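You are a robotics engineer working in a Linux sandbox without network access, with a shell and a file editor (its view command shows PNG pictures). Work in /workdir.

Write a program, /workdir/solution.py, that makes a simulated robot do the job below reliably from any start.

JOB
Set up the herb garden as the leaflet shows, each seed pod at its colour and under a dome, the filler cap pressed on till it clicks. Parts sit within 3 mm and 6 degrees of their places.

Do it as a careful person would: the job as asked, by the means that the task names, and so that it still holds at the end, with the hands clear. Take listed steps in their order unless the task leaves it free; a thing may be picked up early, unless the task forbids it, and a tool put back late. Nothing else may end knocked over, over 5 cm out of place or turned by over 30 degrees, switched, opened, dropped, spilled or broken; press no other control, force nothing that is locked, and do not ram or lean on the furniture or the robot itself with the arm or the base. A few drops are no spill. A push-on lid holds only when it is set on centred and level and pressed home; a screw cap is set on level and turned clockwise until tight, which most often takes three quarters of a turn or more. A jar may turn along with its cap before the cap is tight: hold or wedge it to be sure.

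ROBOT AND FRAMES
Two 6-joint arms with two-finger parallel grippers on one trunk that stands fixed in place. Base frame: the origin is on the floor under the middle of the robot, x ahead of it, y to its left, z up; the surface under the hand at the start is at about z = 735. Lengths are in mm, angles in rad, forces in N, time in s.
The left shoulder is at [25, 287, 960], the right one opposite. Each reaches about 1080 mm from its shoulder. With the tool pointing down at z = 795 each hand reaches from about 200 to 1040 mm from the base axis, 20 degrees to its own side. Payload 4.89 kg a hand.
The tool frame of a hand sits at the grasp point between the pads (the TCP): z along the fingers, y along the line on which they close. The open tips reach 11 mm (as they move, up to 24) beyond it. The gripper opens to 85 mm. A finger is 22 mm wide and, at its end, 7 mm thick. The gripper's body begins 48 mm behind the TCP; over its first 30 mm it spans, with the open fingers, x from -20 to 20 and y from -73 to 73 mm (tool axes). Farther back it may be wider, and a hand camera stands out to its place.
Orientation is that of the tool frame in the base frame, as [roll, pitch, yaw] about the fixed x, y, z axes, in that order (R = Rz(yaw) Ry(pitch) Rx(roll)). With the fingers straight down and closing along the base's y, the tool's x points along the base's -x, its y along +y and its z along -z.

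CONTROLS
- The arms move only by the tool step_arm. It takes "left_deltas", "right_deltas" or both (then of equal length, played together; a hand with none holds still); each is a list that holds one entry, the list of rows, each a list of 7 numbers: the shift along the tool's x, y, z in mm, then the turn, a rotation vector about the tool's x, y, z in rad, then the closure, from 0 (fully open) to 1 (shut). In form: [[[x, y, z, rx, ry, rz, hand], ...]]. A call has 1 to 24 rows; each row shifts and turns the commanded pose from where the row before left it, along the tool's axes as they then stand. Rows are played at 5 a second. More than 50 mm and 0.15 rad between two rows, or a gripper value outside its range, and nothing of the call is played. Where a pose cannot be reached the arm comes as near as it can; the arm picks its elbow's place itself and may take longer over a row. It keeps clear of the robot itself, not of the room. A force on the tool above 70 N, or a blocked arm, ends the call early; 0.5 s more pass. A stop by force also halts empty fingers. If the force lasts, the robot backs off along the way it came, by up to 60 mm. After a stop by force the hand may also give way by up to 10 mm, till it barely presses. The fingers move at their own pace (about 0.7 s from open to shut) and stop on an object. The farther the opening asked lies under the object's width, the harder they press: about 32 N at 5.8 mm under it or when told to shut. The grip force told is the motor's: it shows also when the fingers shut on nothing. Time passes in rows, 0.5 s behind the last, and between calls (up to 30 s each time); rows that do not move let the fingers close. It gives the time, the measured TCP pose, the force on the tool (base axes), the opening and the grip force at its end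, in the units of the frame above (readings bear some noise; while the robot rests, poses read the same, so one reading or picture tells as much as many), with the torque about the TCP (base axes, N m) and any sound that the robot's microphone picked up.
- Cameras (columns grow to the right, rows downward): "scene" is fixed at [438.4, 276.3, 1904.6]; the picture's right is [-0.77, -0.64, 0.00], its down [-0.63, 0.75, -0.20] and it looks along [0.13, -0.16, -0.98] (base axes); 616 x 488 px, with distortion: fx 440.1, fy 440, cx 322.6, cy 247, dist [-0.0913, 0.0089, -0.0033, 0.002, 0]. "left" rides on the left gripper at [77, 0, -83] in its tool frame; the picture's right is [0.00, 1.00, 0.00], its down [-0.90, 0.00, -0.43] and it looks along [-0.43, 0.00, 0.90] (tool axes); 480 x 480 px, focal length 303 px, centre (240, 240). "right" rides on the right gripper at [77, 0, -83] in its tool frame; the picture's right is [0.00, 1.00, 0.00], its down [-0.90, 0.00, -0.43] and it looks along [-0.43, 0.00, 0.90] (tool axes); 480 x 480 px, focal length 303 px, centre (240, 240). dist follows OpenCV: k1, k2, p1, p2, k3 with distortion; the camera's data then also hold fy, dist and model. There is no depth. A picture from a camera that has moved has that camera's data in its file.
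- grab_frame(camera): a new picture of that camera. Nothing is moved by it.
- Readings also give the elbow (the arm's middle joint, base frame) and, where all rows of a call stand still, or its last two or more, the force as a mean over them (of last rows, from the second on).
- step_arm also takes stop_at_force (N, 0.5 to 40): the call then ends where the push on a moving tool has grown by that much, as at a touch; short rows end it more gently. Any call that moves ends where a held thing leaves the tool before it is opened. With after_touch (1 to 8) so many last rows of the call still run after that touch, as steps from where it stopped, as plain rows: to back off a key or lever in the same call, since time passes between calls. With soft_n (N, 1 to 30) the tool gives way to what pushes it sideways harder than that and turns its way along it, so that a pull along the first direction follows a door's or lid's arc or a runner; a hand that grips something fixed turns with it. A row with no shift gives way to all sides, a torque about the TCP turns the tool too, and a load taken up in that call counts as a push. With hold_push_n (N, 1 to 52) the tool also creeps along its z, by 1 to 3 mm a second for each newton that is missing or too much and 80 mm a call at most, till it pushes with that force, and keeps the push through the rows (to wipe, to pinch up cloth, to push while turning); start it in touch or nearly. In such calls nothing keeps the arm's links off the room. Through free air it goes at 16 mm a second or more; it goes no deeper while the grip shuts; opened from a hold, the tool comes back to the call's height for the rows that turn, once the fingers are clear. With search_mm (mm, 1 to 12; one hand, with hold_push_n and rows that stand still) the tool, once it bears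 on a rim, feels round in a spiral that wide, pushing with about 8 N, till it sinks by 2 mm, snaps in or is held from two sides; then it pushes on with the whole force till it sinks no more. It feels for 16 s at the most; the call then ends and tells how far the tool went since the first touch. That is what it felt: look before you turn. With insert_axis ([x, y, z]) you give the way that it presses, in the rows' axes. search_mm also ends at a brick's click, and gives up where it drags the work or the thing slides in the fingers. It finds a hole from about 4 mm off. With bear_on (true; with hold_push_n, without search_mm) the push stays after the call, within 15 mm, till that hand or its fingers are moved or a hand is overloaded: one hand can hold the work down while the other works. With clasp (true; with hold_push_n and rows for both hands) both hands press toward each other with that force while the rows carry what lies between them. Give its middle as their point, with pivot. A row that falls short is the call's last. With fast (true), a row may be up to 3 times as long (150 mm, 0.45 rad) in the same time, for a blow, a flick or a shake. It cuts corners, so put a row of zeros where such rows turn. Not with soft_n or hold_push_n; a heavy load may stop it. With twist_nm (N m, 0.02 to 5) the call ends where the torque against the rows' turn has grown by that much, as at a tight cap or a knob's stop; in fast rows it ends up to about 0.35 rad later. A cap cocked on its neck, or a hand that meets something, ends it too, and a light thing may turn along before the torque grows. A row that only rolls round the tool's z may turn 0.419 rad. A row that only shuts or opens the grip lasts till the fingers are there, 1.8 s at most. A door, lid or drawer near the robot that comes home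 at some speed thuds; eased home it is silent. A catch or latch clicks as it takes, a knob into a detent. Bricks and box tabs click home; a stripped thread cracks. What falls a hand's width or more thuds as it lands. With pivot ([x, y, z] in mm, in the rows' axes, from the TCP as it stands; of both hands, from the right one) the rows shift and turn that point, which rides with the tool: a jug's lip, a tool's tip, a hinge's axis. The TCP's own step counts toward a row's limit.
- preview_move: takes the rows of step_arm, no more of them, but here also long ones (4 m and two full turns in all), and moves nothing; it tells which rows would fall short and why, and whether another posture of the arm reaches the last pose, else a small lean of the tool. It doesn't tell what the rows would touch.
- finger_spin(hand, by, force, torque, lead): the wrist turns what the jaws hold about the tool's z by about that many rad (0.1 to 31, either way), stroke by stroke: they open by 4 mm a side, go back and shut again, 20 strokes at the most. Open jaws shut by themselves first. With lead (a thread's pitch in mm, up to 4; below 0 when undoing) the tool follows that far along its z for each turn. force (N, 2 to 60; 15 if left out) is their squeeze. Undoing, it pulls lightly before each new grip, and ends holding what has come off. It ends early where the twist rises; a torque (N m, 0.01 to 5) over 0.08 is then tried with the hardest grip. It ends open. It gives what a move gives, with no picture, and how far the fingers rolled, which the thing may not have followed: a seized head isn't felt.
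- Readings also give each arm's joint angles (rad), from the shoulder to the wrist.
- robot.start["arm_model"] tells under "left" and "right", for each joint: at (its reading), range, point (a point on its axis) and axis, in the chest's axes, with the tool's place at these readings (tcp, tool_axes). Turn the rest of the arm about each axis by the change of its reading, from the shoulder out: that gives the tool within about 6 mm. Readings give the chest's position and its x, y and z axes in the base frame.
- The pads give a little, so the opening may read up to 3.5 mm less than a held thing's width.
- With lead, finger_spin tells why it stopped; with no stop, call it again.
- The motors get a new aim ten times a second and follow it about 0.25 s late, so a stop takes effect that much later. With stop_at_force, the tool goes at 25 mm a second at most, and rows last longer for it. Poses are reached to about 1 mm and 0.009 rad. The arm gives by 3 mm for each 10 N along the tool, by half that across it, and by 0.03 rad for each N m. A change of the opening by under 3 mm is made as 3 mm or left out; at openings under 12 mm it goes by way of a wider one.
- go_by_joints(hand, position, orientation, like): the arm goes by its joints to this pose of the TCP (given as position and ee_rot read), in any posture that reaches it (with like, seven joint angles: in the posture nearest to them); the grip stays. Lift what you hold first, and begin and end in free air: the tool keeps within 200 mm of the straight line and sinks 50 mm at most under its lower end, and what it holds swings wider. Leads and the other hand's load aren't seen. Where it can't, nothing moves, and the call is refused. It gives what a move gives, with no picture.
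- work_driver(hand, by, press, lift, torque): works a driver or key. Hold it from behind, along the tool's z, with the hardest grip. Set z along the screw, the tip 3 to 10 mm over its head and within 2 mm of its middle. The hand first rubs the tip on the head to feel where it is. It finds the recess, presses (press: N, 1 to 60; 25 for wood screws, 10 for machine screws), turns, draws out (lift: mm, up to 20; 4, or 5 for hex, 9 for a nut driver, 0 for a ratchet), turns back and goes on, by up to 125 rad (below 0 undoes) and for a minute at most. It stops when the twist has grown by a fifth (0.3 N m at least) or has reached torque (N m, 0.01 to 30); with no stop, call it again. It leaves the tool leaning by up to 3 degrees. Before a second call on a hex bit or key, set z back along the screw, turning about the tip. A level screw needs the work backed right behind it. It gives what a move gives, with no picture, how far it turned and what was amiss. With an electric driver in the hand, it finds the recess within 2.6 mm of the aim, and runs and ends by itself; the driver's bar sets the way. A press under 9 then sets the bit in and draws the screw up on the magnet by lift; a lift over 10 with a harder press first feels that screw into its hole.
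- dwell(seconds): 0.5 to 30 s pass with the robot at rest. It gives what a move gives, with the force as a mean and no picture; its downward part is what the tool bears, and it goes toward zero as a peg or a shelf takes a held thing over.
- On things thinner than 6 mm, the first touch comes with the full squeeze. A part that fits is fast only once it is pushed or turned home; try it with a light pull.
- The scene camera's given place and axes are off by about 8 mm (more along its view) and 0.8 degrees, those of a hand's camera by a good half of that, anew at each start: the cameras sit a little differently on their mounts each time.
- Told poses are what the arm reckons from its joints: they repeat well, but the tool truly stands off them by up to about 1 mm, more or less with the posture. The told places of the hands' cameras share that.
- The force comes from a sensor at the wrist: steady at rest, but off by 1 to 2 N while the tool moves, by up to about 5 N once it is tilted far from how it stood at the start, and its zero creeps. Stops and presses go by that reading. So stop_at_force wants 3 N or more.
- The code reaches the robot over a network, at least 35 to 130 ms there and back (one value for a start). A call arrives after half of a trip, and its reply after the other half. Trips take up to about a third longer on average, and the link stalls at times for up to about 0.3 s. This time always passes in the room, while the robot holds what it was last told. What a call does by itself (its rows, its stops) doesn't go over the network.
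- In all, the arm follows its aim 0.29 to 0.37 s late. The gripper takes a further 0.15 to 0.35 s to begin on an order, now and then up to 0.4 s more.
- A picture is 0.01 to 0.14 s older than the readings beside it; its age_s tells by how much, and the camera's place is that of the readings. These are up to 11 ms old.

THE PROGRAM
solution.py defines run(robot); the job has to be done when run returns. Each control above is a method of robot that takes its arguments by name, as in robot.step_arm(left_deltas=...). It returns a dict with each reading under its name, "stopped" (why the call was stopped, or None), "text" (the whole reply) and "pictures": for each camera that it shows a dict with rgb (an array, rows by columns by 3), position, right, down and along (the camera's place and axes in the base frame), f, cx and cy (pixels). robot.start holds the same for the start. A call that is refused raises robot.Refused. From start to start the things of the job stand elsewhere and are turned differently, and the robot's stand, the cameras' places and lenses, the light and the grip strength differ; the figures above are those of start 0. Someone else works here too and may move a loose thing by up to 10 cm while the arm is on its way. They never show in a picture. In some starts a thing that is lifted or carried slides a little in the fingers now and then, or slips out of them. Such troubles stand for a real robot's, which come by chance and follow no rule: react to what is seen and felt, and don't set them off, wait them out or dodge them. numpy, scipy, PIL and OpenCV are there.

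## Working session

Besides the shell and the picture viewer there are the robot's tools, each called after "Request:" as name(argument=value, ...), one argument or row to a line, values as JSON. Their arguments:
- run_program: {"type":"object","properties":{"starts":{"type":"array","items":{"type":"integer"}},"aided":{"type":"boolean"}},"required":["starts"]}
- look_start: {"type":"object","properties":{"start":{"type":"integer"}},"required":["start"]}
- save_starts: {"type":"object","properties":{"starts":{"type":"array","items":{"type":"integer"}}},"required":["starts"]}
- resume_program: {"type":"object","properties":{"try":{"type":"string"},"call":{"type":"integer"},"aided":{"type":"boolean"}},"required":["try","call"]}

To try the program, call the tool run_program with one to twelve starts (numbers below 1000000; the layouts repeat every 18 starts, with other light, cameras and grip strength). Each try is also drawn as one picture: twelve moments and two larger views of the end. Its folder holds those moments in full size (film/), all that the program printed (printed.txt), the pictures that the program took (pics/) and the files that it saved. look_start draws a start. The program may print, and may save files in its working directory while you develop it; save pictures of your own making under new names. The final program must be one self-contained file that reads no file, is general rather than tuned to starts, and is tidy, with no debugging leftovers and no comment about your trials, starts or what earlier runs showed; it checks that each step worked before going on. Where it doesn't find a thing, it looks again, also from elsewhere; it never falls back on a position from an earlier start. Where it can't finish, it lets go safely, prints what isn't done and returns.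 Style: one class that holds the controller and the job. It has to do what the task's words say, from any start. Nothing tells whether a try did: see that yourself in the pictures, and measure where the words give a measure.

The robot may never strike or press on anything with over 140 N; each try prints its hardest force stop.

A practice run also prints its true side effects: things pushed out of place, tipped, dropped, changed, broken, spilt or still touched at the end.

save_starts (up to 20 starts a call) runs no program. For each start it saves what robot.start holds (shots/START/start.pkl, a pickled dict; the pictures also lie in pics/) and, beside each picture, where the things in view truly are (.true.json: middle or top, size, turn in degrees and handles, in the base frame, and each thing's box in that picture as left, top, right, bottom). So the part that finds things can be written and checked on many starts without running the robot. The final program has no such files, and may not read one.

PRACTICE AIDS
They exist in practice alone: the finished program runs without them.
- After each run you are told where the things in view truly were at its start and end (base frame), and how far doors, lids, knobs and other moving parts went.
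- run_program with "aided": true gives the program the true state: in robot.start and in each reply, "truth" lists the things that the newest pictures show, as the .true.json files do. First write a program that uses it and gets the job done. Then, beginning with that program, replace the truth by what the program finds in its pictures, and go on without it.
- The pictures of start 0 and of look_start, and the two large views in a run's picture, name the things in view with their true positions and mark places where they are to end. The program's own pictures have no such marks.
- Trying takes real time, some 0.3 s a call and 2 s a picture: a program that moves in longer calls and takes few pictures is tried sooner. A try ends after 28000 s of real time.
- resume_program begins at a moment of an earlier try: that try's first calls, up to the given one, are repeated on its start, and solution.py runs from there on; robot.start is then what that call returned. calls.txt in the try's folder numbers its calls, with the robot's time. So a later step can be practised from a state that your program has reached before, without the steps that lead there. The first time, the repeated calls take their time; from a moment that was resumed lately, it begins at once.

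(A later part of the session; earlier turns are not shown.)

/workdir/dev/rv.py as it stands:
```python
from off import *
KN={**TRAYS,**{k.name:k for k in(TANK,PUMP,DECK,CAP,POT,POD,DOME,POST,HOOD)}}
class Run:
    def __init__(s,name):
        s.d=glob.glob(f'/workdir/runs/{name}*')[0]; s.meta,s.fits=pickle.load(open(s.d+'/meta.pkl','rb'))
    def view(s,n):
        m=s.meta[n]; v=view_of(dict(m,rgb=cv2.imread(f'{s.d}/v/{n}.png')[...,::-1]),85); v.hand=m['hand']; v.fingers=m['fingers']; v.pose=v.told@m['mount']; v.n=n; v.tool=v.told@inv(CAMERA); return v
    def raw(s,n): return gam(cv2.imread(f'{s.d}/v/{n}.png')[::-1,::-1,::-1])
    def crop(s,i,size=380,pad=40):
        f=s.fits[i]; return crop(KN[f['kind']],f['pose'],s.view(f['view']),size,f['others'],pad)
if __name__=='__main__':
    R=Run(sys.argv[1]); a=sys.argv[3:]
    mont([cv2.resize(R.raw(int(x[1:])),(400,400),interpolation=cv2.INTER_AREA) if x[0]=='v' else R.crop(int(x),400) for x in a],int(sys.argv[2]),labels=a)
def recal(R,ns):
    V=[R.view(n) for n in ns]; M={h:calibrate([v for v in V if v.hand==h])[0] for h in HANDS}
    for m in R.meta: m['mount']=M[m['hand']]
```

```bash
cd /workdir/dev; python rv.py 011_start0 4 v131 v132 v134 v135 v146 v147 v148 v149 v150 v151 v152 v153
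```

```text
(no output)
```

View /tmp/m.png

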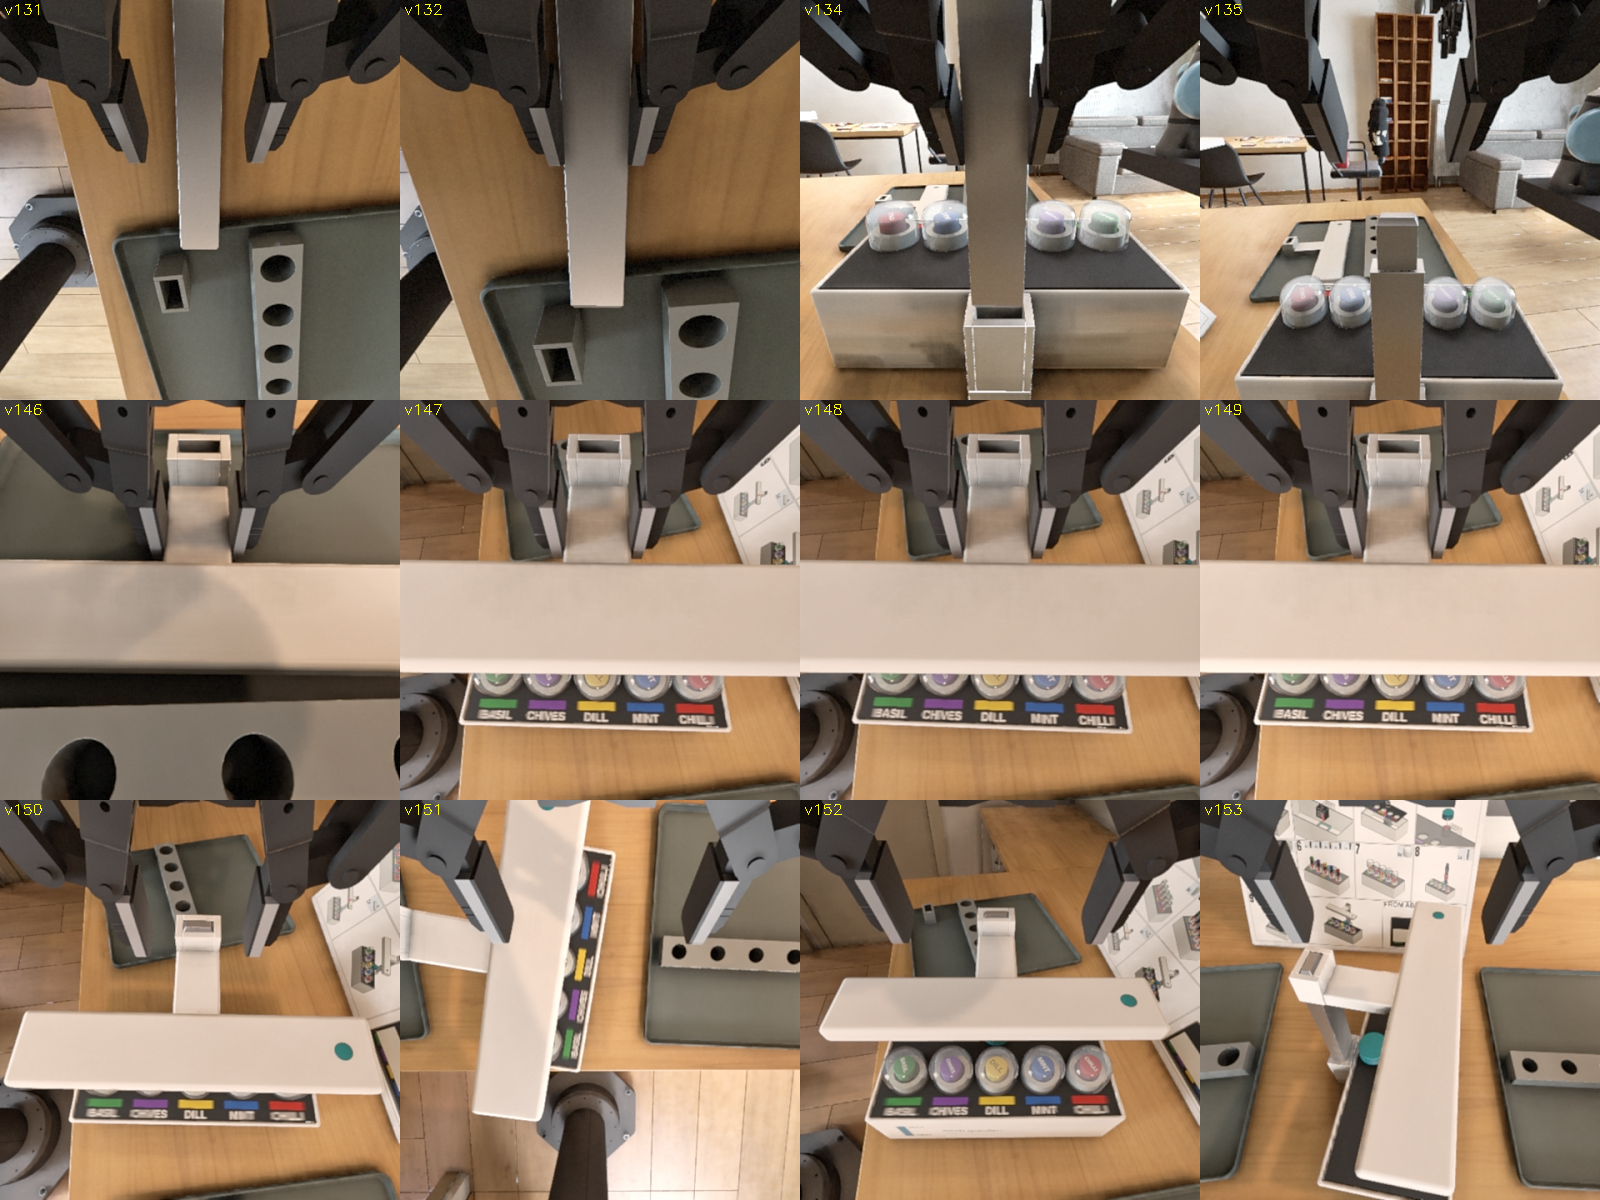

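```bash
cd /workdir/dev; wc -l src/*; cat src/00_head* src/10_geometry* src/20_robot* src/25_kit*
```

```text
   34 src/00_head.py
  199 src/10_geometry.py
  128 src/20_robot.py
  107 src/25_kit.py
  309 src/30_vision.py
   78 src/35_calib.py
  112 src/40_move.py
  231 src/50_see.py
  138 src/60_plan.py
  222 src/70_handle.py
 1558 total
"""Sets up the herb garden: pump, deck, filler cap, net pots, seed pods, domes, lamp post, lamp hood.

The hand cameras calibrate themselves on a survey of the table. Each part is found by fitting the edges
of its model to the pictures, taken by the grasp that leaves the most room at both ends of its way,
measured again in the fingers, lowered by touch and checked in its place.
"""
from contextlib import suppress
from functools import lru_cache
from itertools import combinations

import cv2
import numpy as np
from numpy.linalg import inv, norm
from scipy.optimize import least_squares, linear_sum_assignment
from scipy.spatial import ConvexHull
from scipy.spatial.transform import Rotation

UP = np.array([0.0, 0.0, 1.0])
CIRCLE = np.array([(np.cos(a), np.sin(a)) for a in np.radians(np.arange(0, 360, 10))])
HANDS, OTHER = {'left': 1, 'right': -1}, {'left': 'right', 'right': 'left'}
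NOTHING = np.zeros((0, 16))


class Record:
    """A bundle of named values."""

    def __init__(self, **values):
        self.__dict__.update(values)


class Mishap(Exception):
    """A step did not work; the message says how."""


# ---------------------------------------------------------------- poses (4 x 4 matrices, mm)

def unit(v):
    return v / (np.linalg.norm(v, axis=-1, keepdims=True) + 1e-12)


def frame(position=(0, 0, 0), axes=None):
    pose = np.eye(4)
    pose[:3, 3] = position
    if axes is not None:
        pose[:3, :3] = axes
    return pose


def turn(axis, degrees):
    return frame(axes=Rotation.from_euler(axis, degrees, degrees=True).as_matrix())


def raised(pose, height):
    return frame((0, 0, height)) @ pose


def apply(pose, points):
    return np.asarray(points, float) @ pose[:3, :3].T + pose[:3, 3]


def nudged(pose, twist, pivot):
    """The pose shifted by twist[:3] and turned by the rotation vector twist[3:] about a point."""
    axes = Rotation.from_rotvec(twist[3:]).as_matrix()
    return frame(pivot + twist[:3] - axes @ pivot, axes) @ pose


def angle_between(a, b):
    return np.degrees(np.arccos(np.clip(unit(a) @ unit(b), -1, 1)))


def tilt_of(pose):
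    return angle_between(pose[:3, 2], UP)


def yaw_of(pose):
    return np.degrees(np.arctan2(pose[1, 0], pose[0, 0]))


def spacing(one, two):
    return norm(one[:3, 3] - two[:3, 3])


def middle_of(thing):
    return apply(thing.pose, thing.kind.middle)


def tool_down(position, yaw=0, lean=0):
    """Tool pose with the fingers down and the camera facing yaw; lean swings the fingers that way."""
    return frame(position) @ turn('z', yaw) @ turn('y', 180 - lean)


def grid(*axes):
    return np.stack(np.meshgrid(*axes, indexing='ij'), -1).reshape(-1, len(axes)).astype(float)


# ---------------------------------------------------------------- shapes
# A piece is (solids, edges). A solid is a box or a cylinder: middle, half sizes, is round, nine axes' entries.
# An edge sample is a point, the normals of the two faces that meet there, and how squarely both faces
# must be seen for it to show where it is not part of the outline.
MARK, SHARP, SMOOTH = 0.0, 0.15, 1.0


def straight_edge(a, b, normal_1, normal_2, sort=SHARP):
    a, b = np.array(a, float), np.array(b, float)
    length = np.linalg.norm(b - a)
    count = int(min(length / 2.9, 8 + length / 9.7)) + 1
    return [[*(a + (b - a) * (i + 0.5) / count), *normal_1, *normal_2, sort] for i in range(count)]


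def outline(x, y, width, depth, z, facing=1, outward=1, sort=SHARP):
    """Edges round a level rectangle."""
    edges = []
    for nx, ny in ((1, 0), (0, 1), (-1, 0), (0, -1)):
        ends = [(x + (nx - s * ny) * width / 2, y + (ny + s * nx) * depth / 2, z) for s in (-1, 1)]
        edges += straight_edge(*ends, (0, 0, facing), (nx * outward, ny * outward, 0), sort)
    return edges


def solid(x, y, width, depth, low, high, is_round=False):
    return [x, y, (low + high) / 2, width / 2, depth / 2, (high - low) / 2, is_round, *np.eye(3).ravel()]


def block(x, y, width, depth, low, high):
    edges = outline(x, y, width, depth, high) + outline(x, y, width, depth, low, -1)
    for sx, sy in grid((-1, 1), (-1, 1)):
        corner = (x + sx * width / 2, y + sy * depth / 2)
        edges += straight_edge((*corner, low), (*corner, high), (sx, 0, 0), (0, sy, 0))
    return [solid(x, y, width, depth, low, high)], edges


def walls(x, y, width, depth, low, high, thickness):
    """A rectangular tube of these outer sizes."""
    solids = []
    for side in (-0.5, 0.5):
        solids += [solid(x + side * (width - thickness), y, thickness, depth, low, high),
                   solid(x, y + side * (depth - thickness), width, thickness, low, high)]
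    mouth = outline(x, y, width - 2 * thickness, depth - 2 * thickness, high, outward=-1, sort=MARK)
    return solids, block(x, y, width, depth, low, high)[1] + mouth


def hole(x, y, radius, z):
    return [], [[x + radius * c, y + radius * s, z, 0, 0, 1, -c, -s, 0, MARK] for c, s in CIRCLE]


def lathe(x, y, profile):
    """A solid of revolution from (radius, height) pairs, listed from the foot up."""
    profile = np.array(profile, float)
    steps = np.diff(profile, axis=0)
    normals = np.vstack([(0, -1), unit(np.c_[steps[:, 1], -steps[:, 0]]), (0, 1)])
    solids, edges = [], []
    for (radius, z), below, above in zip(profile, normals, normals[1:]):
        edges += [[*((x, y) + radius * out), z, *(below[0] * out), below[1], *(above[0] * out), above[1],
                   SHARP if below @ above < 0.5 else SMOOTH] for out in CIRCLE]
    for (r0, z0), (r1, z1), (across, up) in zip(profile, profile[1:], normals[1:]):
        if z1 > z0:
            solids.append(solid(x, y, 2 * min(r0, r1), 2 * min(r0, r1), z0, z1, True))
            for one, two in zip(CIRCLE, np.roll(CIRCLE, 1, axis=0)):
                out = unit(one + two)
                edges += straight_edge((*((x, y) + r0 * out), z0), (*((x, y) + r1 * out), z1),
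                                       (*(across * one), up), (*(across * two), up), SMOOTH)
    return solids, edges


def shape(pieces, clear=False, **traits):
    """A rigid body made of these pieces; clear tells whether one sees through it."""
    solids = np.array([row for piece in pieces for row in piece[0]], float).reshape(-1, 16)
    edges = np.array([row for piece in pieces for row in piece[1]], float)
    low, high = edges[:, :3].min(0), edges[:, :3].max(0)
    points = edges[np.unique(np.round(edges[:, :3] / 4), axis=0, return_index=True)[1], :3]
    return Record(solids=solids, edges=edges, points=points, middle=(low + high) / 2, size=high - low, clear=clear,
                  **traits)


def placed(solids, pose):
    axes = pose[:3, :3] @ solids[:, 7:].reshape(-1, 3, 3)
    return np.c_[apply(pose, solids[:, :3]), solids[:, 3:7], axes.reshape(-1, 9)]


def grown(solids, margin):
    return np.c_[solids[:, :3], solids[:, 3:6] + margin, solids[:, 6:]]


def as_piece(kind, pose):
    """A shape in this pose, as a piece of a larger one."""
    edges, axes = kind.edges, pose[:3, :3].T
    return placed(kind.solids, pose), np.c_[apply(pose, edges[:, :3]), edges[:, 3:6] @ axes, edges[:, 6:9] @ axes, edges[:, 9]]


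def in_solid_axes(solids, points):
    return (points[None] - solids[:, None, :3]) @ solids[:, 7:].reshape(-1, 3, 3)


def gaps(solids, points):
    """Signed distance of each of the placed solids (rows) from each of the points (columns)."""
    local = np.abs(in_solid_axes(solids, points))
    is_round = solids[:, 6] > 0
    local[is_round, :, 0] = np.hypot(local[is_round, :, 0], local[is_round, :, 1])
    local[is_round, :, 1] = 0
    x, y, z = np.moveaxis(local - solids[:, None, 3:6], -1, 0)
    outside = np.sqrt(np.maximum(x, 0) ** 2 + np.maximum(y, 0) ** 2 + np.maximum(z, 0) ** 2)
    return outside + np.minimum(np.maximum(np.maximum(x, y), z), 0)


def nearby(solids, points, margin):
    """Those of the placed solids that may come within the margin of the points."""
    extent = (np.abs(solids[:, 7:].reshape(-1, 3, 3)) @ solids[:, 3:6, None])[..., 0] + margin
    low, high = points.min(0, initial=np.inf), points.max(0, initial=-np.inf)
    return solids[((solids[:, :3] + extent > low) & (solids[:, :3] - extent < high)).all(1)]


def distances(solids, points, limit):
    """Signed distance of each point from the nearest of the placed solids, up to a limit."""
    return gaps(nearby(solids, points, limit), points).min(0, initial=limit)


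def hidden(solids, points, eye):
    """Which of the points have one of the placed solids between them and the eye."""
    if not len(solids) or not len(points):
        return np.zeros(len(points), bool)
    start = in_solid_axes(solids, points)
    way = in_solid_axes(solids, eye[None]) - start + 1e-9
    half = solids[:, None, 3:6] - 0.3
    crossings = np.stack([(-half - start) / way, (half - start) / way])
    enter, leave = crossings.min(0).max(-1), crossings.max(0).min(-1)
    a = (way[..., :2] ** 2).sum(-1)
    b = (way[..., :2] * start[..., :2]).sum(-1)
    root = np.sqrt(np.maximum(b * b - a * ((start[..., :2] ** 2).sum(-1) - half[..., 0] ** 2), 0))
    is_round = solids[:, 6:7] > 0
    enter = np.where(is_round, np.maximum(enter, (-b - root) / a), enter)
    leave = np.where(is_round, np.minimum(leave, (-b + root) / a), leave)
    return (np.maximum(enter, 0) < np.minimum(leave, 1)).any(0)


# ---------------------------------------------------------------- the robot
WIDE_OPEN = 85
ROOMY, EXTRA_MOVE = 36, 15
CAMERA = frame((77.3, 0.4, -83.4)) @ turn('y', -25.5) @ turn('z', 90)
ALL_SIDES = ((0, 15), (90, 10), (0, -12), (0, -33), (-90, 10))
THREE_SIDES = ((0, -33), (-80, 15), (0, 10))
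TABLE_TOP = np.array([solid(0, 0, 4000, 4000, -100, 0)])
BEAM = np.array([solid(0, 0, 350, 960, 600, 800)])


def tip_reach(opening):
    """How far the fingertips stand beyond the TCP: they swing forward as they close."""
    return np.sqrt(57 ** 2 - (opening / 2 - 6.3) ** 2) - 33


@lru_cache(None)
def hand_shape(opening):
    """The gripper in the tool frame. Its body and camera are drawn a little too large."""
    tip = tip_reach(opening)
    fingers = [block(0, side * (opening + inner + outer) / 2, width, outer - inner, tip - back, tip - front)
               for width, inner, outer, back, front in ((22, 0, 8, 5, 0), (22, 0, 11, 10, 5), (22, 0, 13, 40, 10),
                                                        (30, 0, 24, 46, 40), (38, -4, 33, 70, 46)) for side in (-1, 1)]
    fingers.append(block(0, 0, 40, 128 + opening / 5, -100, -48))
    body = [block(0, 0, 80, 80, -190, -90), block(70, 0, 72, 38, -130, -75), block(-43, 0, 32, 42, -130, -77)]
    return shape(fingers + body, fingers=grown(shape(fingers).solids, 1.5))


def open_pads():
    """The edges that the two wide-open finger pads show to the hand's camera, in the tool frame."""
    pieces = []
    for side in (-1, 1):
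        ends = (((11, 44.13, -25.4), (11, 44.13, 6)), ((11, 49.31, -25.4), (11, 49.31, 6)),
                ((11, 45, -26.37), (11, 48.4, -26.37)), ((11, 45, 7.73), (11, 48.4, 7.73)),
                ((-11, 42.77, -25.4), (-11, 42.77, 6)), ((-6, 42.77, 11.2), (6, 42.77, 11.2)))
        for a, b in np.array(ends) * (1, side, 1):
            sight = unit(CAMERA[:3, 3] - (a + b) / 2)
            normal = unit(np.cross(sight, b - a))
            pieces.append(([], straight_edge(a, b, normal, np.cross(unit(b - a), normal), -1)))
    return shape(pieces)


def arm(hand, tool):
    """The arm's posture at a tool pose: the wrist's links, its roll, and how far it is from the shoulder."""
    side, wrist = HANDS[hand], apply(tool, (0, 0, -242))
    offset = wrist - (60, 420 * side, 960)
    heading = np.arctan2(offset[1], offset[0]) + side * np.arcsin(134 / max(norm(offset[:2]), 134))
    out = np.array([np.cos(heading), np.sin(heading), 0])
    link = unit(np.cross(tool[:3, 2], np.cross(UP, out)))
    offset -= 100 * link
    return Record(link=link, roll=np.arctan2(link @ tool[:3, 1], -link @ tool[:3, 0]),
                  stretch=np.hypot(offset @ out, offset[2]) * (offset @ out > 40),
                  joints=np.array([wrist - back * link + aside * side * np.cross(UP, out)
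                                   for back, aside in ((0, 0), (50, 0), (100, 0), (100, 65), (100, 130))]))


def leaning(tool):
    lean = angle_between(tool[:3, 2], -UP)
    return (lean / 14) ** 2 if lean < 58 else np.inf


def strain(hand, tool):
    """How awkward a tool pose is for the arm; infinite where it is out of reach."""
    posture = arm(hand, tool)
    if not 205 < posture.stretch < 808 or abs(posture.roll) > 2.93:
        return np.inf
    return leaning(tool) + (posture.roll / 2) ** 2 + ((posture.stretch - 505) / 270) ** 12


def sweep(hand, start, end, count):
    """Poses from start to end; the wrist rolls the way round that keeps it within its range."""
    rolls = np.linspace(arm(hand, start).roll, arm(hand, end).roll, count + 1)
    poses = np.linspace(start, end, count + 1)
    for pose, roll in zip(poses, rolls):
        z = pose[:3, 2] = unit(pose[:3, 2])
        link = arm(hand, pose).link
        x = pose[:3, 0] = -link * np.cos(roll) - np.cross(z, link) * np.sin(roll)
        pose[:3, 1] = np.cross(z, x)
    return poses


def rows_along(poses):
    """The shifts and turns that lead from each pose to the next."""
    steps = inv(poses[:-1]) @ poses[1:]
    return np.c_[steps[:, :3, 3], Rotation.from_matrix(steps[:, :3, :3]).as_rotvec()]


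def path(hand, start, end, stride):
    """The poses after start that lead to end in rows of at most stride mm."""
    count = 1
    while True:
        poses = sweep(hand, start, end, count)
        rows = rows_along(poses)
        excess = max(norm(rows[:, :3], axis=1).max() / stride, norm(rows[:, 3:], axis=1).max() / 0.145)
        if excess <= 1:
            return poses[1:]
        count = int(count * excess) + 1


def viewpoint(hand, target, distance, yaw, lean, lowest):
    """A tool pose within reach, no lower than lowest, from which the camera has the target clear of the fingers."""
    tool = tool_down((0, 0, 0), yaw, lean)
    sight, camera = apply(tool, (-0.24, 0, 0.97)), apply(tool, (77, 0, -83))
    distance = max(distance, (target[2] - camera[2] - lowest) / sight[2])
    tool[:3, 3] = target - distance * sight - camera
    outward = unit(np.array([max(target[0] - 60, 200), target[1] - 420 * HANDS[hand]]))
    for _ in range(40):
        stretch = arm(hand, tool).stretch
        tool[:2, 3] += 10 * outward * (int(stretch < 235) - int(stretch > 795))
    return tool


def crowding(hand, tool, opening, room):
    """How closely the hand comes to the solids and the edge points of a room; infinite where it would touch."""
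    body = hand_shape(opening)
    points = apply(tool, body.points)
    close = room.points[((room.points > points.min(0) - 12) & (room.points < points.max(0) + 12)).all(1)]
    points = points[points[:, 2] < close[:, 2].max(initial=points[:, 2].min()) + 12]
    clearances = np.r_[gaps(nearby(room.solids, points, 12), points).min(1),
                       distances(placed(body.solids, tool), close, 12).min(initial=12),
                       distances(room.solids, arm(hand, tool).joints, 82).min() - 70,
                       distances(room.furniture, apply(tool, body.points[::9]), 32).min() - 20]
    return np.inf if clearances.min() < 0.8 else np.maximum(30 / clearances ** 2 - 0.2, 0).sum()


def cost_of(move):
    return move.cost


# ---------------------------------------------------------------- the kit
# A part's origin lies in the middle of its underside, with z up as it is to sit.
HOLES = [(48 * i, -11.8) for i in range(-2, 3)]
STRIP = grid(np.arange(-14, 15, 2), (-41, -40, -39), [5.5])
TRAY_FLOOR, CAP_STROKE, PATIENCE = 4, 1.4, 12
POD_TOP = np.array([(radius * c, radius * s, z) for radius, z in ((8.5, 60), (11.3, 53)) for c, s in CIRCLE])
ALL_ROUND, ACROSS_Y, ACROSS_X = range(0, 360, 15), (0, 180), (90, 270)
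STEEP, SLANTED = (0, -12, 12, -24, 24), (0, -12, 12, -24, 24, -36, 36, -45, 45)


def grasps(spot, width, azimuths, leans=STEEP, cost=0.0):
    """Ways to hold a part that is this wide, with the fingertips reaching down to the origin of the frame spot."""
    found = []
    for azimuth, lean in grid(azimuths, leans):
        aside = np.clip(lean / 7, -6, 6)
        tips = tool_down(UP * (11 - abs(aside)) * abs(np.sin(np.radians(lean))), azimuth, lean)
        found.append(Record(pose=spot @ tips @ frame((-aside, 0, -tip_reach(width))), width=width, cost=cost))
    return found


def side_grasps(height, width, depth, faces, cost=0.0):
    """Ways to hold a part from its side, with the fingertips reaching this far past its axis."""
    spots = [frame(UP * height) @ turn('z', face) @ turn('y', 90) @ frame(-UP * depth) for face in faces]
    return [grasp for spot in spots for grasp in grasps(spot, width, ACROSS_Y, SLANTED + (-54,), cost)]


def end_grasps(length, depth):
    """Ways to hold a lying round part between its two ends."""
    spots = [frame(UP * length / 2) @ turn('z', face) @ turn('y', 90) @ frame(-UP * depth) for face in ACROSS_Y]
    return [grasp for spot in spots for grasp in grasps(spot, length, ACROSS_X, SLANTED, 2)]


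def part(name, pieces, period=360, holds=(), toppled=(), **traits):
    """A kind of thing.

    period: the turn in degrees after which it is the same again, 0 if it is round.
    toppled: the turns that lay it down. entry: how far it goes down into or over its seat.
    nests: how deep it may stand in a hole. shelves: the heights at which other things may lie on it.
    proof, seated_proof: the share of its edges that pictures have to show, loose and in its place.
    leeway: how far off its place it may look. squeeze: how far under its width the fingers are sent.
    """
    usual = dict(entry=0, nests=0, shelves=(), proof=0.4, seated_proof=0.3, leeway=4, squeeze=9)
    kind = shape(pieces, name=name, period=period, grasps=holds, **usual | traits)
    kind.large, kind.seated = kind.size.max() > 150, kind
    lying = [attitude @ frame(-kind.middle) for attitude in toppled]
    kind.lying = [raised(pose, -apply(pose, kind.points)[:, 2].min()) for pose in lying]
    return kind


def tray(rack_y, *fittings):
    rim = walls(0, 0, 282.4, 328.4, 0, 10.5, 5)[0], block(0, 0, 282.4, 328.4, 0, 10.5)[1]
    floor = [solid(0, 0, 274, 320, 0, TRAY_FLOOR)], []
    return part('tray', [rim, floor, block(0, rack_y, 256, 40, 4, 26), *fittings], shelves=(26,))


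TRAYS = {'left': tray(-26, walls(-95, -115, 40, 24, 4, 33, 4.3)), 'right': tray(-30.5)}
TANK = part('tank', [walls(0, 0, 259, 118.6, 0, 76, 2.1), walls(0, 74.4, 41, 26.4, 0, 76, 5.2),
                     walls(0, 33.2, 47.4, 37.3, 9, 16.5, 2.7), block(0, 0, 255, 114.5, 0, 9),
                     block(124.4, 0, 6, 114, 9, 70.3), block(-124.4, 0, 6, 114, 9, 70.3)], shelves=(9,))
PUMP = part('pump', [block(0, 0, 39.4, 29.7, 0, 33), lathe(0, 0, [(4.7, 33), (4.7, 43.5)])], 180,
            grasps(frame(UP * 20), 40, ACROSS_X, SLANTED) + grasps(frame(UP * 25), 40, ACROSS_X, cost=4)
            + grasps(frame(UP * 22), 30, ACROSS_Y, SLANTED) + grasps(frame(UP * 35), 9, ALL_ROUND, cost=25),
            [turn('x', 90), turn('y', 90)], entry=8, proof=0.28)
DECK = part('deck', [block(0, 0, 250, 110, 0, 5), lathe(0, 37.2, [(13, 5), (13, 23.5)]), hole(0, 37.2, 8.8, 23.5),
                     *(hole(x, y, 15.8, 5) for x, y in HOLES),
                     *(([], outline(x, -39.8, 36.3, 7.6, 5.3, sort=MARK)) for x, _ in HOLES)], 360,
            grasps(frame((0, 37.2, 8)), 26, ACROSS_X) + grasps(frame((0, 37.2, 8)), 26, ALL_ROUND, cost=4), entry=6,
            shelves=(5.5,), proof=0.38)
# In the tank the deck's dark outline cannot be told from the dark gap round it.
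DECK.seated = Record(**vars(DECK) | dict(edges=DECK.edges[(np.abs(DECK.edges[:, :2]) < (124, 54)).all(1)]))
CAP = part('filler cap', [lathe(0, 0, [(16.5, 0), (16.5, 13.1)])], 0, grasps(frame(UP * 3), 33, ALL_ROUND),
           entry=10, proof=0.56)
POT = part('net pot', [lathe(0, 0, [(11.8, 0), (13.8, 20), (15.8, 39.9), (19.1, 39.9), (19.1, 52)]),
                       hole(0, 0, 13.3, 52)], 0,
           grasps(frame(UP * 42.5), 38, ALL_ROUND, SLANTED) + side_grasps(44, 38, 5, ACROSS_Y)
           + side_grasps(25, 29, 5, ACROSS_Y) + end_grasps(52, 6), [turn('y', 80)], entry=40, nests=41, proof=0.48,
           squeeze=5.5)
POD = part('seed pod', [lathe(0, 0, [(7.5, 0), (9.4, 23), (11.2, 45.7), (11.3, 45.7), (11.3, 59.9)])], 0,
           grasps(frame(UP * 50), 22, ALL_ROUND, SLANTED) + side_grasps(48, 22, 5, ACROSS_Y) + end_grasps(60, 4),
           [turn('y', 85)], entry=46, nests=48, squeeze=3)
DOME = part('dome', [lathe(0, 0, [(20.9, 0), (20.7, 20), (20, 27), (18.3, 32), (12, 35), (5, 36)])], 0,
            grasps(frame(UP * 11), 43, ALL_ROUND), entry=12, clear=True, proof=0.36, leeway=5, squeeze=4.5)
POST = part('lamp post', [block(0, 0, 30, 14, 0, 173), block(0, 0, 22, 9.5, 173, 198)], 180,
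            grasps(frame(UP * 148), 14, ACROSS_Y, SLANTED) + grasps(frame(UP * 148), 30, ACROSS_X, SLANTED)
            + [grasp for height in (65, 95, 115, 135) for width, depth, faces, cost in
               ((30, 1, ACROSS_X, 18), (30, 5, ACROSS_X, 4), (30, 12, ACROSS_X, 2), (14, 9, ACROSS_Y, 2))
               for grasp in side_grasps(height, width, depth, faces, cost + 4 + abs(height - 95) / 20)],
            [turn('x', 90)], entry=57, nests=59, proof=0.44)
HOOD = part('lamp hood', [walls(0, 0, 33, 21, 0, 28, 5.3), block(0, -87.2, 234, 49.2, 0, 13.3),
                          block(0, -36.5, 32.6, 52, 0, 12.6), hole(95.9, -87.2, 5.6, 13.3)], 360,
            grasps(frame((0, -44, 2)), 33, ACROSS_X, SLANTED), entry=25, shelves=(13,), proof=0.5, leeway=7)
STOCK = ((DECK, 'left'), (HOOD, 'right'), (POT, 'left'), (POD, 'right'), (CAP, 'left'), (DOME, 'right'),
         (POST, 'left'), (PUMP, 'left'))


def leaflet_steps():
    """The steps in the leaflet's order: a kind of part, the step that it sits on, and where on that."""
    def step(kind, base, *offset):
        return Record(kind=kind, base=base, offset=frame(offset), part=None, hue=np.zeros(3), tries=0)

    deck, post = step(DECK, None, 0, 0, 70.3), step(POST, None, 0, 74.4, 19)
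    pots = [step(POT, deck, *HOLES[index], -34.6) for index in (2, 1, 3, 0, 4)]
    return [step(PUMP, None, 0, 33, 9), deck, step(CAP, deck, 0, 37.2, 13.4), *pots,
            *(step(POD, pot, 0, 0, 4) for pot in pots), *(step(DOME, pot, 0, 0, 40) for pot in pots),
            post, step(HOOD, post, 0, 0, 173)]
```

```bash
cd /workdir/dev; cat src/30_vision*
```

```text
# ---------------------------------------------------------------- pictures
# What a fit may change: each column is a twist of the size to be expected.
ANY_WAY = np.diag([5, 5, 5, 0.1, 0.1, 0.1])
UPRIGHT = ANY_WAY[:, [0, 1, 2, 5]]
SLIDING = ANY_WAY[:, [0, 1, 5]]


def edge_maps(rgb, blur):
    """A picture's gradient tensor, the slope that counts as faint in it, and the directions of its edges."""
    rgb = cv2.GaussianBlur(rgb, (0, 0), blur)
    gx, gy = cv2.Scharr(rgb, -1, 1, 0, scale=1 / 32), cv2.Scharr(rgb, -1, 0, 1, scale=1 / 32)
    xx, xy, yy = (gx * gx).mean(2), (gx * gy).mean(2), (gy * gy).mean(2)
    faint = 1.6 * float(np.percentile(xx + yy, 35)) ** 0.5 + 0.012 * cv2.GaussianBlur(rgb.mean(2), (0, 0), 2)
    # Directions are doubled angles, so that they can be blurred and do not depend on the sign of the step.
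    directions = np.dstack([xx - yy, 2 * xy]) / (xx + yy + faint ** 2)[..., None]
    return np.dstack([xx, 2 * xy, yy]), faint, cv2.GaussianBlur(directions, (0, 0), 1.0)


def make_view(rgb, told, f, centre, fingers=NOTHING):
    """A picture with its camera and its edges. fingers are the placed solids of the hand that took it."""
    rgb = np.asarray(rgb, np.float32)
    tensor, faint, directions = edge_maps(rgb, 0.7)
    return Record(rgb=rgb, told=told, pose=told, f=f, centre=centre, fingers=fingers,
                  tensor=tensor, faint=faint, fine=directions, coarse=edge_maps(rgb, 1.8)[2])


def view_of(picture, opening):
    axes = Rotation.from_matrix(np.stack([picture['right'], picture['down'], picture['along']], 1)).as_matrix()
    told = frame(picture['position'], axes)
    return make_view(picture['rgb'], told, picture['f'], np.array([picture['cx'], picture['cy']]) - 0.5,
                     placed(hand_shape(round(opening)).fingers, told @ inv(CAMERA)))


def project(view, points):
    local = (points - view.pose[:3, 3]) @ view.pose[:3, :3]
    return view.centre + view.f * local[..., :2] / np.maximum(local[..., 2:], 1.0)


def rays(view, pixels, pose=None):
    axes = (view.pose if pose is None else pose)[:3, :3]
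    flat = (pixels - view.centre) / view.f
    return unit(flat @ axes[:, :2].T + axes[:, 2])


def in_picture(view, pixels, margin=4):
    return ((pixels > margin) & (pixels < np.array(view.rgb.shape[1::-1]) - 1 - margin)).all(-1)


def sample(image, pixels):
    """Interpolated values of an image at an array of pixel positions; zero outside it."""
    flat = pixels.reshape(-1, 2).astype(np.float32)
    padded = np.vstack([flat, np.zeros((1024 - len(flat) % 1024, 2), np.float32)]).reshape(-1, 1024, 2)
    values = cv2.remap(image, padded, None, cv2.INTER_LINEAR)
    return values.reshape(-1, *image.shape[2:])[:len(flat)].reshape(*pixels.shape[:-1], *image.shape[2:])


def image_normals(view, points, tangents):
    along = unit(project(view, points + tangents) - project(view, points))
    return np.stack([-along[..., 1], along[..., 0]], -1)


def visible_edges(kind, pose, view, others):
    """Indices, places and normals in the picture of the edge samples that this view should show."""
    points = apply(pose, kind.edges[:, :3])
    sight = unit(apply(inv(pose), view.pose[:3, 3]) - kind.edges[:, :3])
    facing_1, facing_2 = (kind.edges[:, 3:6] * sight).sum(1), (kind.edges[:, 6:9] * sight).sum(1)
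    tangents = unit(np.cross(kind.edges[:, 3:6], kind.edges[:, 6:9]))
    crease = np.minimum(facing_1, facing_2) > kind.edges[:, 9]
    shows = ((facing_1 * facing_2 < 0) | crease) & (np.abs((tangents * sight).sum(1)) < 0.985)
    index = np.flatnonzero(shows & in_picture(view, project(view, points)))
    blockers = in_sight_line(np.vstack([placed(kind.solids, pose), view.fingers, others]), kind, pose, view)
    index = index[~hidden(blockers, points[index], view.pose[:3, 3])]
    return index, points[index], image_normals(view, points[index], tangents[index] @ pose[:3, :3].T)


def in_sight_line(solids, kind, pose, view):
    """Those of the solids that are near enough to the line of sight to hide some of a thing."""
    middle = apply(pose, kind.middle)
    way = unit(view.pose[:3, 3] - middle)
    offset = solids[:, :3] - middle
    aside = norm(offset - np.maximum(offset @ way, 0)[:, None] * way, axis=1)
    return solids[aside < norm(solids[:, 3:6], axis=1) + norm(kind.size) / 2]


def nearest_edges(view, points, normals, span):
    """Offset in pixels along each normal to the likeliest edge in the picture, and how distinct it is."""
    steps = np.arange(-np.ceil(span) - 1, np.ceil(span) + 1.1, 0.5)
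    along = normals[:, ::-1] * (1, -1)
    pixels = project(view, points)[:, None] + steps[:, None] * normals[:, None]
    tensor = sum(sample(view.tensor, pixels + shift * along[:, None]) for shift in (-1.2, 0, 1.2)) / 3
    across = (tensor * np.c_[normals[:, 0] ** 2, normals.prod(1), normals[:, 1] ** 2][:, None]).sum(-1)
    total = tensor[..., 0] + tensor[..., 2]
    distinct = (np.maximum(2 * across - total, 0) / (total + sample(view.faint, pixels) ** 2 + 1e-6))[:, 2:-2]
    slope = np.sqrt(np.maximum(across, 0))
    before, here, after = slope[:, :-4], slope[:, 2:-2], slope[:, 4:]
    distinct *= (here >= slope[:, 1:-3]) & (here > slope[:, 3:-1])
    offset = steps[2:-2] + np.clip(0.5 * (after - before) / np.maximum(2 * here - before - after, 1e-6), -0.6, 0.6)
    best = np.arange(len(points)), (distinct * np.sqrt(here) * np.exp(-(offset / span) ** 2)).argmax(1)
    return offset[best], distinct[best]


def match(kind, pose, views, others):
    """The share of a thing's expected edges that the views show, and how many edge samples they expect."""
    found = [np.zeros(0)]
    for view in views:
        _, points, normals = visible_edges(kind, pose, view, others)
        if len(points):
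            offset, distinct = nearest_edges(view, points, normals, 2)
            found.append(distinct * np.exp(-(offset / 1.5) ** 2))
    found = np.concatenate(found)
    return found.sum() / (len(found) + 3), len(found)


def fit(kind, pose, views, others, freedom, spans=(5, 3, 2, 1.5), pivot=None):
    """Refines a pose on the edges in the views. freedom's columns are the twists to expect about the pivot."""
    start, amounts = pose, np.zeros(freedom.shape[1])
    pivot = apply(pose, kind.middle) if pivot is None else pivot
    for span in spans:
        slopes, misses, weights = [], [], []
        for view in views:
            _, points, normals = visible_edges(kind, pose, view, others)
            if len(points):
                offset, distinct = nearest_edges(view, points, normals, span)
                pixels = project(view, points)
                shift = np.stack([((project(view, points + axis) - pixels) * normals).sum(1) for axis in np.eye(3)], 1)
                slopes.append(np.c_[shift, np.cross(points - pivot, shift)] @ freedom)
                misses.append(offset + slopes[-1] @ amounts)
                weights.append(distinct)
        if not slopes:
            break
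        slopes, misses, weights = np.vstack(slopes), np.concatenate(misses), np.concatenate(weights)
        for scale in (1, 0.6, 0.4, 0.4, 0.4):
            trust = weights / (1 + ((misses - slopes @ amounts) / (span * scale)) ** 2) ** 2
            amounts = np.linalg.solve(slopes.T * trust @ slopes + np.eye(len(amounts)), slopes.T @ (trust * misses))
        pose = nudged(start, freedom @ amounts, pivot)
    return pose


def as_seen(kind, pose, view, others):
    """A kind with its edges moved to where a close view shows them, which allows for dents and rounded corners."""
    index, points, normals = visible_edges(kind, pose, view, others)
    edges = kind.edges.copy()
    if len(index):
        offset, distinct = nearest_edges(view, points, normals, 4)
        shifts = offset * (distinct > 0.4) * apply(inv(view.pose), points)[:, 2] / view.f
        edges[index, :3] = apply(inv(pose), points + shifts[:, None] * normals @ view.pose[:3, :2].T)
    return Record(**vars(kind) | dict(edges=edges, solids=grown(kind.solids, -1.2)))


def slid(kind, pose, view, others):
    """The likeliest pose of a held thing that may have slid along the pads or turned between them."""
    axes, pads, near = view.tool[:3, :3], apply(view.tool, (0, 0, 14)), np.arange(-9, 9.1, 0.6)
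    freedom = np.kron(np.eye(2), axes) * (1, 0.3, 1, 0.004, 0.02, 0.004)
    expected, found = match(kind, pose, [view], others)[1] + 1, []
    for angles in np.arange(-22, 23).reshape(9, 5):
        turned = [nudged(pose, np.r_[0, 0, 0, angle * axes[:, 1]], pads) for angle in np.radians(angles)]
        best = fit(kind, likeliest(kind, turned, grid(near, [0], near) @ axes.T, [view], 0.008), [view], others, freedom,
                   (3, 2, 1.5), pads)
        score, count = match(kind, best, [view], others)
        change = angle_between(best[:3, :3] @ pose[:3, :3].T @ axes[:, 2], axes[:, 2]) + norm(apply(best @ inv(pose), pads) - pads)
        found.append(Record(pose=best, cost=0.008 * change - score * min(count / expected, 1) ** 0.5))
    return min(found, key=cost_of).pose


def shift_scores(kind, pose, shifts, views, coarse=False):
    """For each shift of a pose, from -1 to 1, how well the pictures' edges run along the thing's."""
    total, count = np.zeros(len(shifts)), 10
    for view in views:
        _, points, normals = visible_edges(kind, pose, view, NOTHING)
        if len(points):
            stride = len(points) // 60 + 1
            x, y, z = (np.float32(a)[:, None] + np.float32(b) for a, b in
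                       zip(apply(inv(view.pose), points[::stride]).T, (shifts @ view.pose[:3, :3]).T))
            scale = np.float32(view.f) / np.maximum(z, 1)
            found = cv2.remap(view.coarse if coarse else view.fine, x * scale + np.float32(view.centre[0]),
                              y * scale + np.float32(view.centre[1]), cv2.INTER_LINEAR)
            nx, ny = np.float32(normals[::stride]).T
            total += stride * ((nx * nx - ny * ny) @ found[..., 0] + 2 * nx * ny @ found[..., 1])
            count += len(points)
    return total / count


def likeliest(kind, poses, shifts, views, reluctance=0.0):
    """The best of these poses under any of these shifts; reluctance is the cost of a mm of shift."""
    scores = np.array([shift_scores(kind, pose, shifts, views) for pose in poses]) - reluctance * norm(shifts, axis=1)
    pose, shift = np.unravel_index(scores.argmax(), scores.shape)
    return frame(shifts[shift]) @ poses[pose]


def perched(kind, seat, views):
    """The likeliest pose of a part that is in its seat or has caught on the way in."""
    middle, aside = apply(seat, kind.middle), np.arange(-15, 16, 1.5)
    tilts = np.arctan(np.arange(-20, 21, 5) / max(kind.size.max(), 50))
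    poses = [nudged(seat, np.r_[0, 0, 0, tilt, 0], middle) for tilt in grid(tilts, tilts)]
    return likeliest(kind, poses, grid(aside, aside, np.arange(0, kind.entry + 9, 2)), views_of(middle, views, 4))


def views_of(point, views, count):
    """The nearest of the views that have this point in sight."""
    showing = [view for view in views if in_picture(view, project(view, point), 15)
               and not hidden(view.fingers, point[None], view.pose[:3, 3])[0]]
    return sorted(showing, key=lambda view: norm(view.pose[:3, 3] - point))[:count]


def search(kind, rests, low, high, floor, views, count):
    """The likeliest poses of a thing that rests in one of these ways between two corners of an area."""
    reach = max(norm(apply(rest, kind.edges[:, :3])[:, :2], axis=1).max() for rest in rests)
    step = 5 if reach > 80 else 2
    attitudes = [turn('z', yaw) @ rest for rest in rests for yaw in
                 np.arange(0, kind.period + 0.1 if tilt_of(rest) < 1 else 360, np.degrees(2 * step / reach))]
    shifts = grid(*[step * np.arange(-15, 16)] * 2, [0])
    cells = grid(*(np.arange(a + 15 * step, b + 15 * step, 31 * step) for a, b in zip(low, high)), [floor])
    scores = np.array([[shift_scores(kind, frame(cell) @ attitude, shifts, near, step > 2) for attitude in attitudes]
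                       for cell, near in ((cell, views_of(cell, views, 4)) for cell in cells)])
    places, best, poses = cells[:, None] + shifts, scores.max(1), []
    for _ in range(count):
        cell, shift = np.unravel_index(best.argmax(), best.shape)
        poses.append(frame(places[cell, shift]) @ attitudes[scores[cell, :, shift].argmax()])
        best[norm(places - places[cell, shift], axis=-1) < 6 * step] = -1
    return poses


def colours(view, points):
    return sample(view.rgb, project(view, points))


def hue(points, views, solids):
    """A unit vector for the colour of a surface, whatever its brightness."""
    seen = [np.ones((1, 3))]
    for view in views_of(points.mean(0), views, 4):
        seen.append(colours(view, points[~hidden(solids, points, view.pose[:3, 3])]))
    shades = np.log(np.vstack(seen) + 20)
    return unit(np.median(shades - shades.mean(1, keepdims=True), axis=0))


def darkest_patch(views, low, high, floor, width=280):
    """The middle of the darkest square of this width on a level surface."""
    xs, ys = (np.arange(a - width / 2, b + width / 2, 10) for a, b in zip(low, high))
    points = grid(xs, ys, [floor])
    seen = np.array([in_picture(view, project(view, points)) & ~hidden(view.fingers, points, view.pose[:3, 3])
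                     for view in views])
    shade = np.array([np.log((colours(view, points).max(1) + 5) / view.rgb.mean()) for view in views])
    shade = np.clip((shade * seen).sum(0) / np.maximum(seen.sum(0), 1), -0.4, 0).reshape(len(xs), len(ys))
    return points[cv2.blur(shade, (width // 10,) * 2, borderType=cv2.BORDER_CONSTANT).argmin()]


def greyscale(channel):
    return (255 * (channel / 255) ** 0.7).astype(np.uint8)


def unexplained_segments(view, things):
    """The ends of the long straight edges in a view that belong to none of these things."""
    ends = np.vstack([cv2.createLineSegmentDetector().detect(greyscale(view.rgb[..., channel]))[0]
                      for channel in (0, 2)]).reshape(-1, 2, 2)
    ends = ends[norm(ends[:, 1] - ends[:, 0], axis=1) > 35]
    length, along = norm(ends[:, 1] - ends[:, 0], axis=1), unit(ends[:, 1] - ends[:, 0])
    hits = np.zeros(len(ends))
    for thing in things:
        _, points, normals = visible_edges(thing.kind, thing.pose, view, NOTHING)
        offset = project(view, points)[:, None] - ends.mean(1)
        ahead, aside = (np.abs((offset * axis).sum(2)) for axis in (along, along[:, ::-1] * (1, -1)))
        hits += ((ahead < length / 2) & (aside < 3) & (np.abs(normals @ along.T) < 0.04)).sum(0)
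    return ends[hits < length / 18]


def straight_lines(views, floor, things, known, count):
    """Straight edges above the floor and off the known solids that the views agree on, the clearest first."""
    segments = [(view, rays(view, unexplained_segments(view, things))) for view in views]
    lines = [np.zeros((0, 2, 3))]
    for (one, rays_1), (two, rays_2) in combinations(segments, 2):
        planes = np.cross(rays_2[:, 0], rays_2[:, 1])
        way = planes @ (two.pose[:3, 3] - one.pose[:3, 3]) / (rays_1 @ planes.T + 1e-12)
        ends = (one.pose[:3, 3] + way[..., None] * rays_1[:, :, None]).swapaxes(1, 2).reshape(-1, 2, 3)
        length, height = norm(ends[:, 0] - ends[:, 1], axis=1), ends[..., 2] - floor
        lines.append(ends[(length > 50) & (length < 190) & (height.min(1) > -3) & (height.max(1) < 215)
                          & (height.mean(1) > 9) & (height.min(1) < 100)])
    lines = np.vstack(lines)
    points = np.linspace(lines[:, 0], lines[:, 1], 12, axis=1)
    scores, counts = np.zeros(len(lines)), np.full(len(lines), 2.0)
    for view in views:
        pixels = project(view, points)
        nx, ny = np.moveaxis(image_normals(view, points, unit(lines[:, 1:] - lines[:, :1])), -1, 0)
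        scores += (sample(view.fine, pixels) * np.stack([nx * nx - ny * ny, 2 * nx * ny], -1)).sum(-1).mean(1)
        counts += in_picture(view, pixels).mean(1)
    points, distinct = points[np.argsort(-scores / counts)[:5000]], []
    while len(points) and len(distinct) < count:
        line, along = points[0], unit(points[0, -1] - points[0, 0])
        points = points[norm(np.cross(points[:, [0, -1]] - line[0], along), axis=2).max(1) > 6]
        if np.median(distances(known, line, 10)) > 5:
            distinct.append((line.mean(0), along))
    return distinct


def poses_along(kind, point, along, views):
    """Likely poses of a long thing that has one of its long edges on this line."""
    axes = Rotation.align_vectors([along], [UP])[0].as_matrix()
    centred = frame(-kind.middle)

    def shifted(poses, *steps):
        shifts = grid(*steps) @ axes.T
        scores = np.array([shift_scores(kind, pose @ centred, shifts, views) for pose in poses])
        return [frame(shifts[scores[i].argmax()]) @ poses[i] for i in np.argsort(-scores.max(1))]

    across = np.arange(-18, 19, 1.5)
    for rolled in shifted([frame(point, axes) @ turn('z', roll) for roll in range(0, 180, 12)], across, across, [0])[:2]:
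        for pose in shifted([rolled, rolled @ turn('x', 180)], (-1.5, 0, 1.5), (-1.5, 0, 1.5), np.arange(-90, 90, 1.5)):
            yield pose @ centred
```

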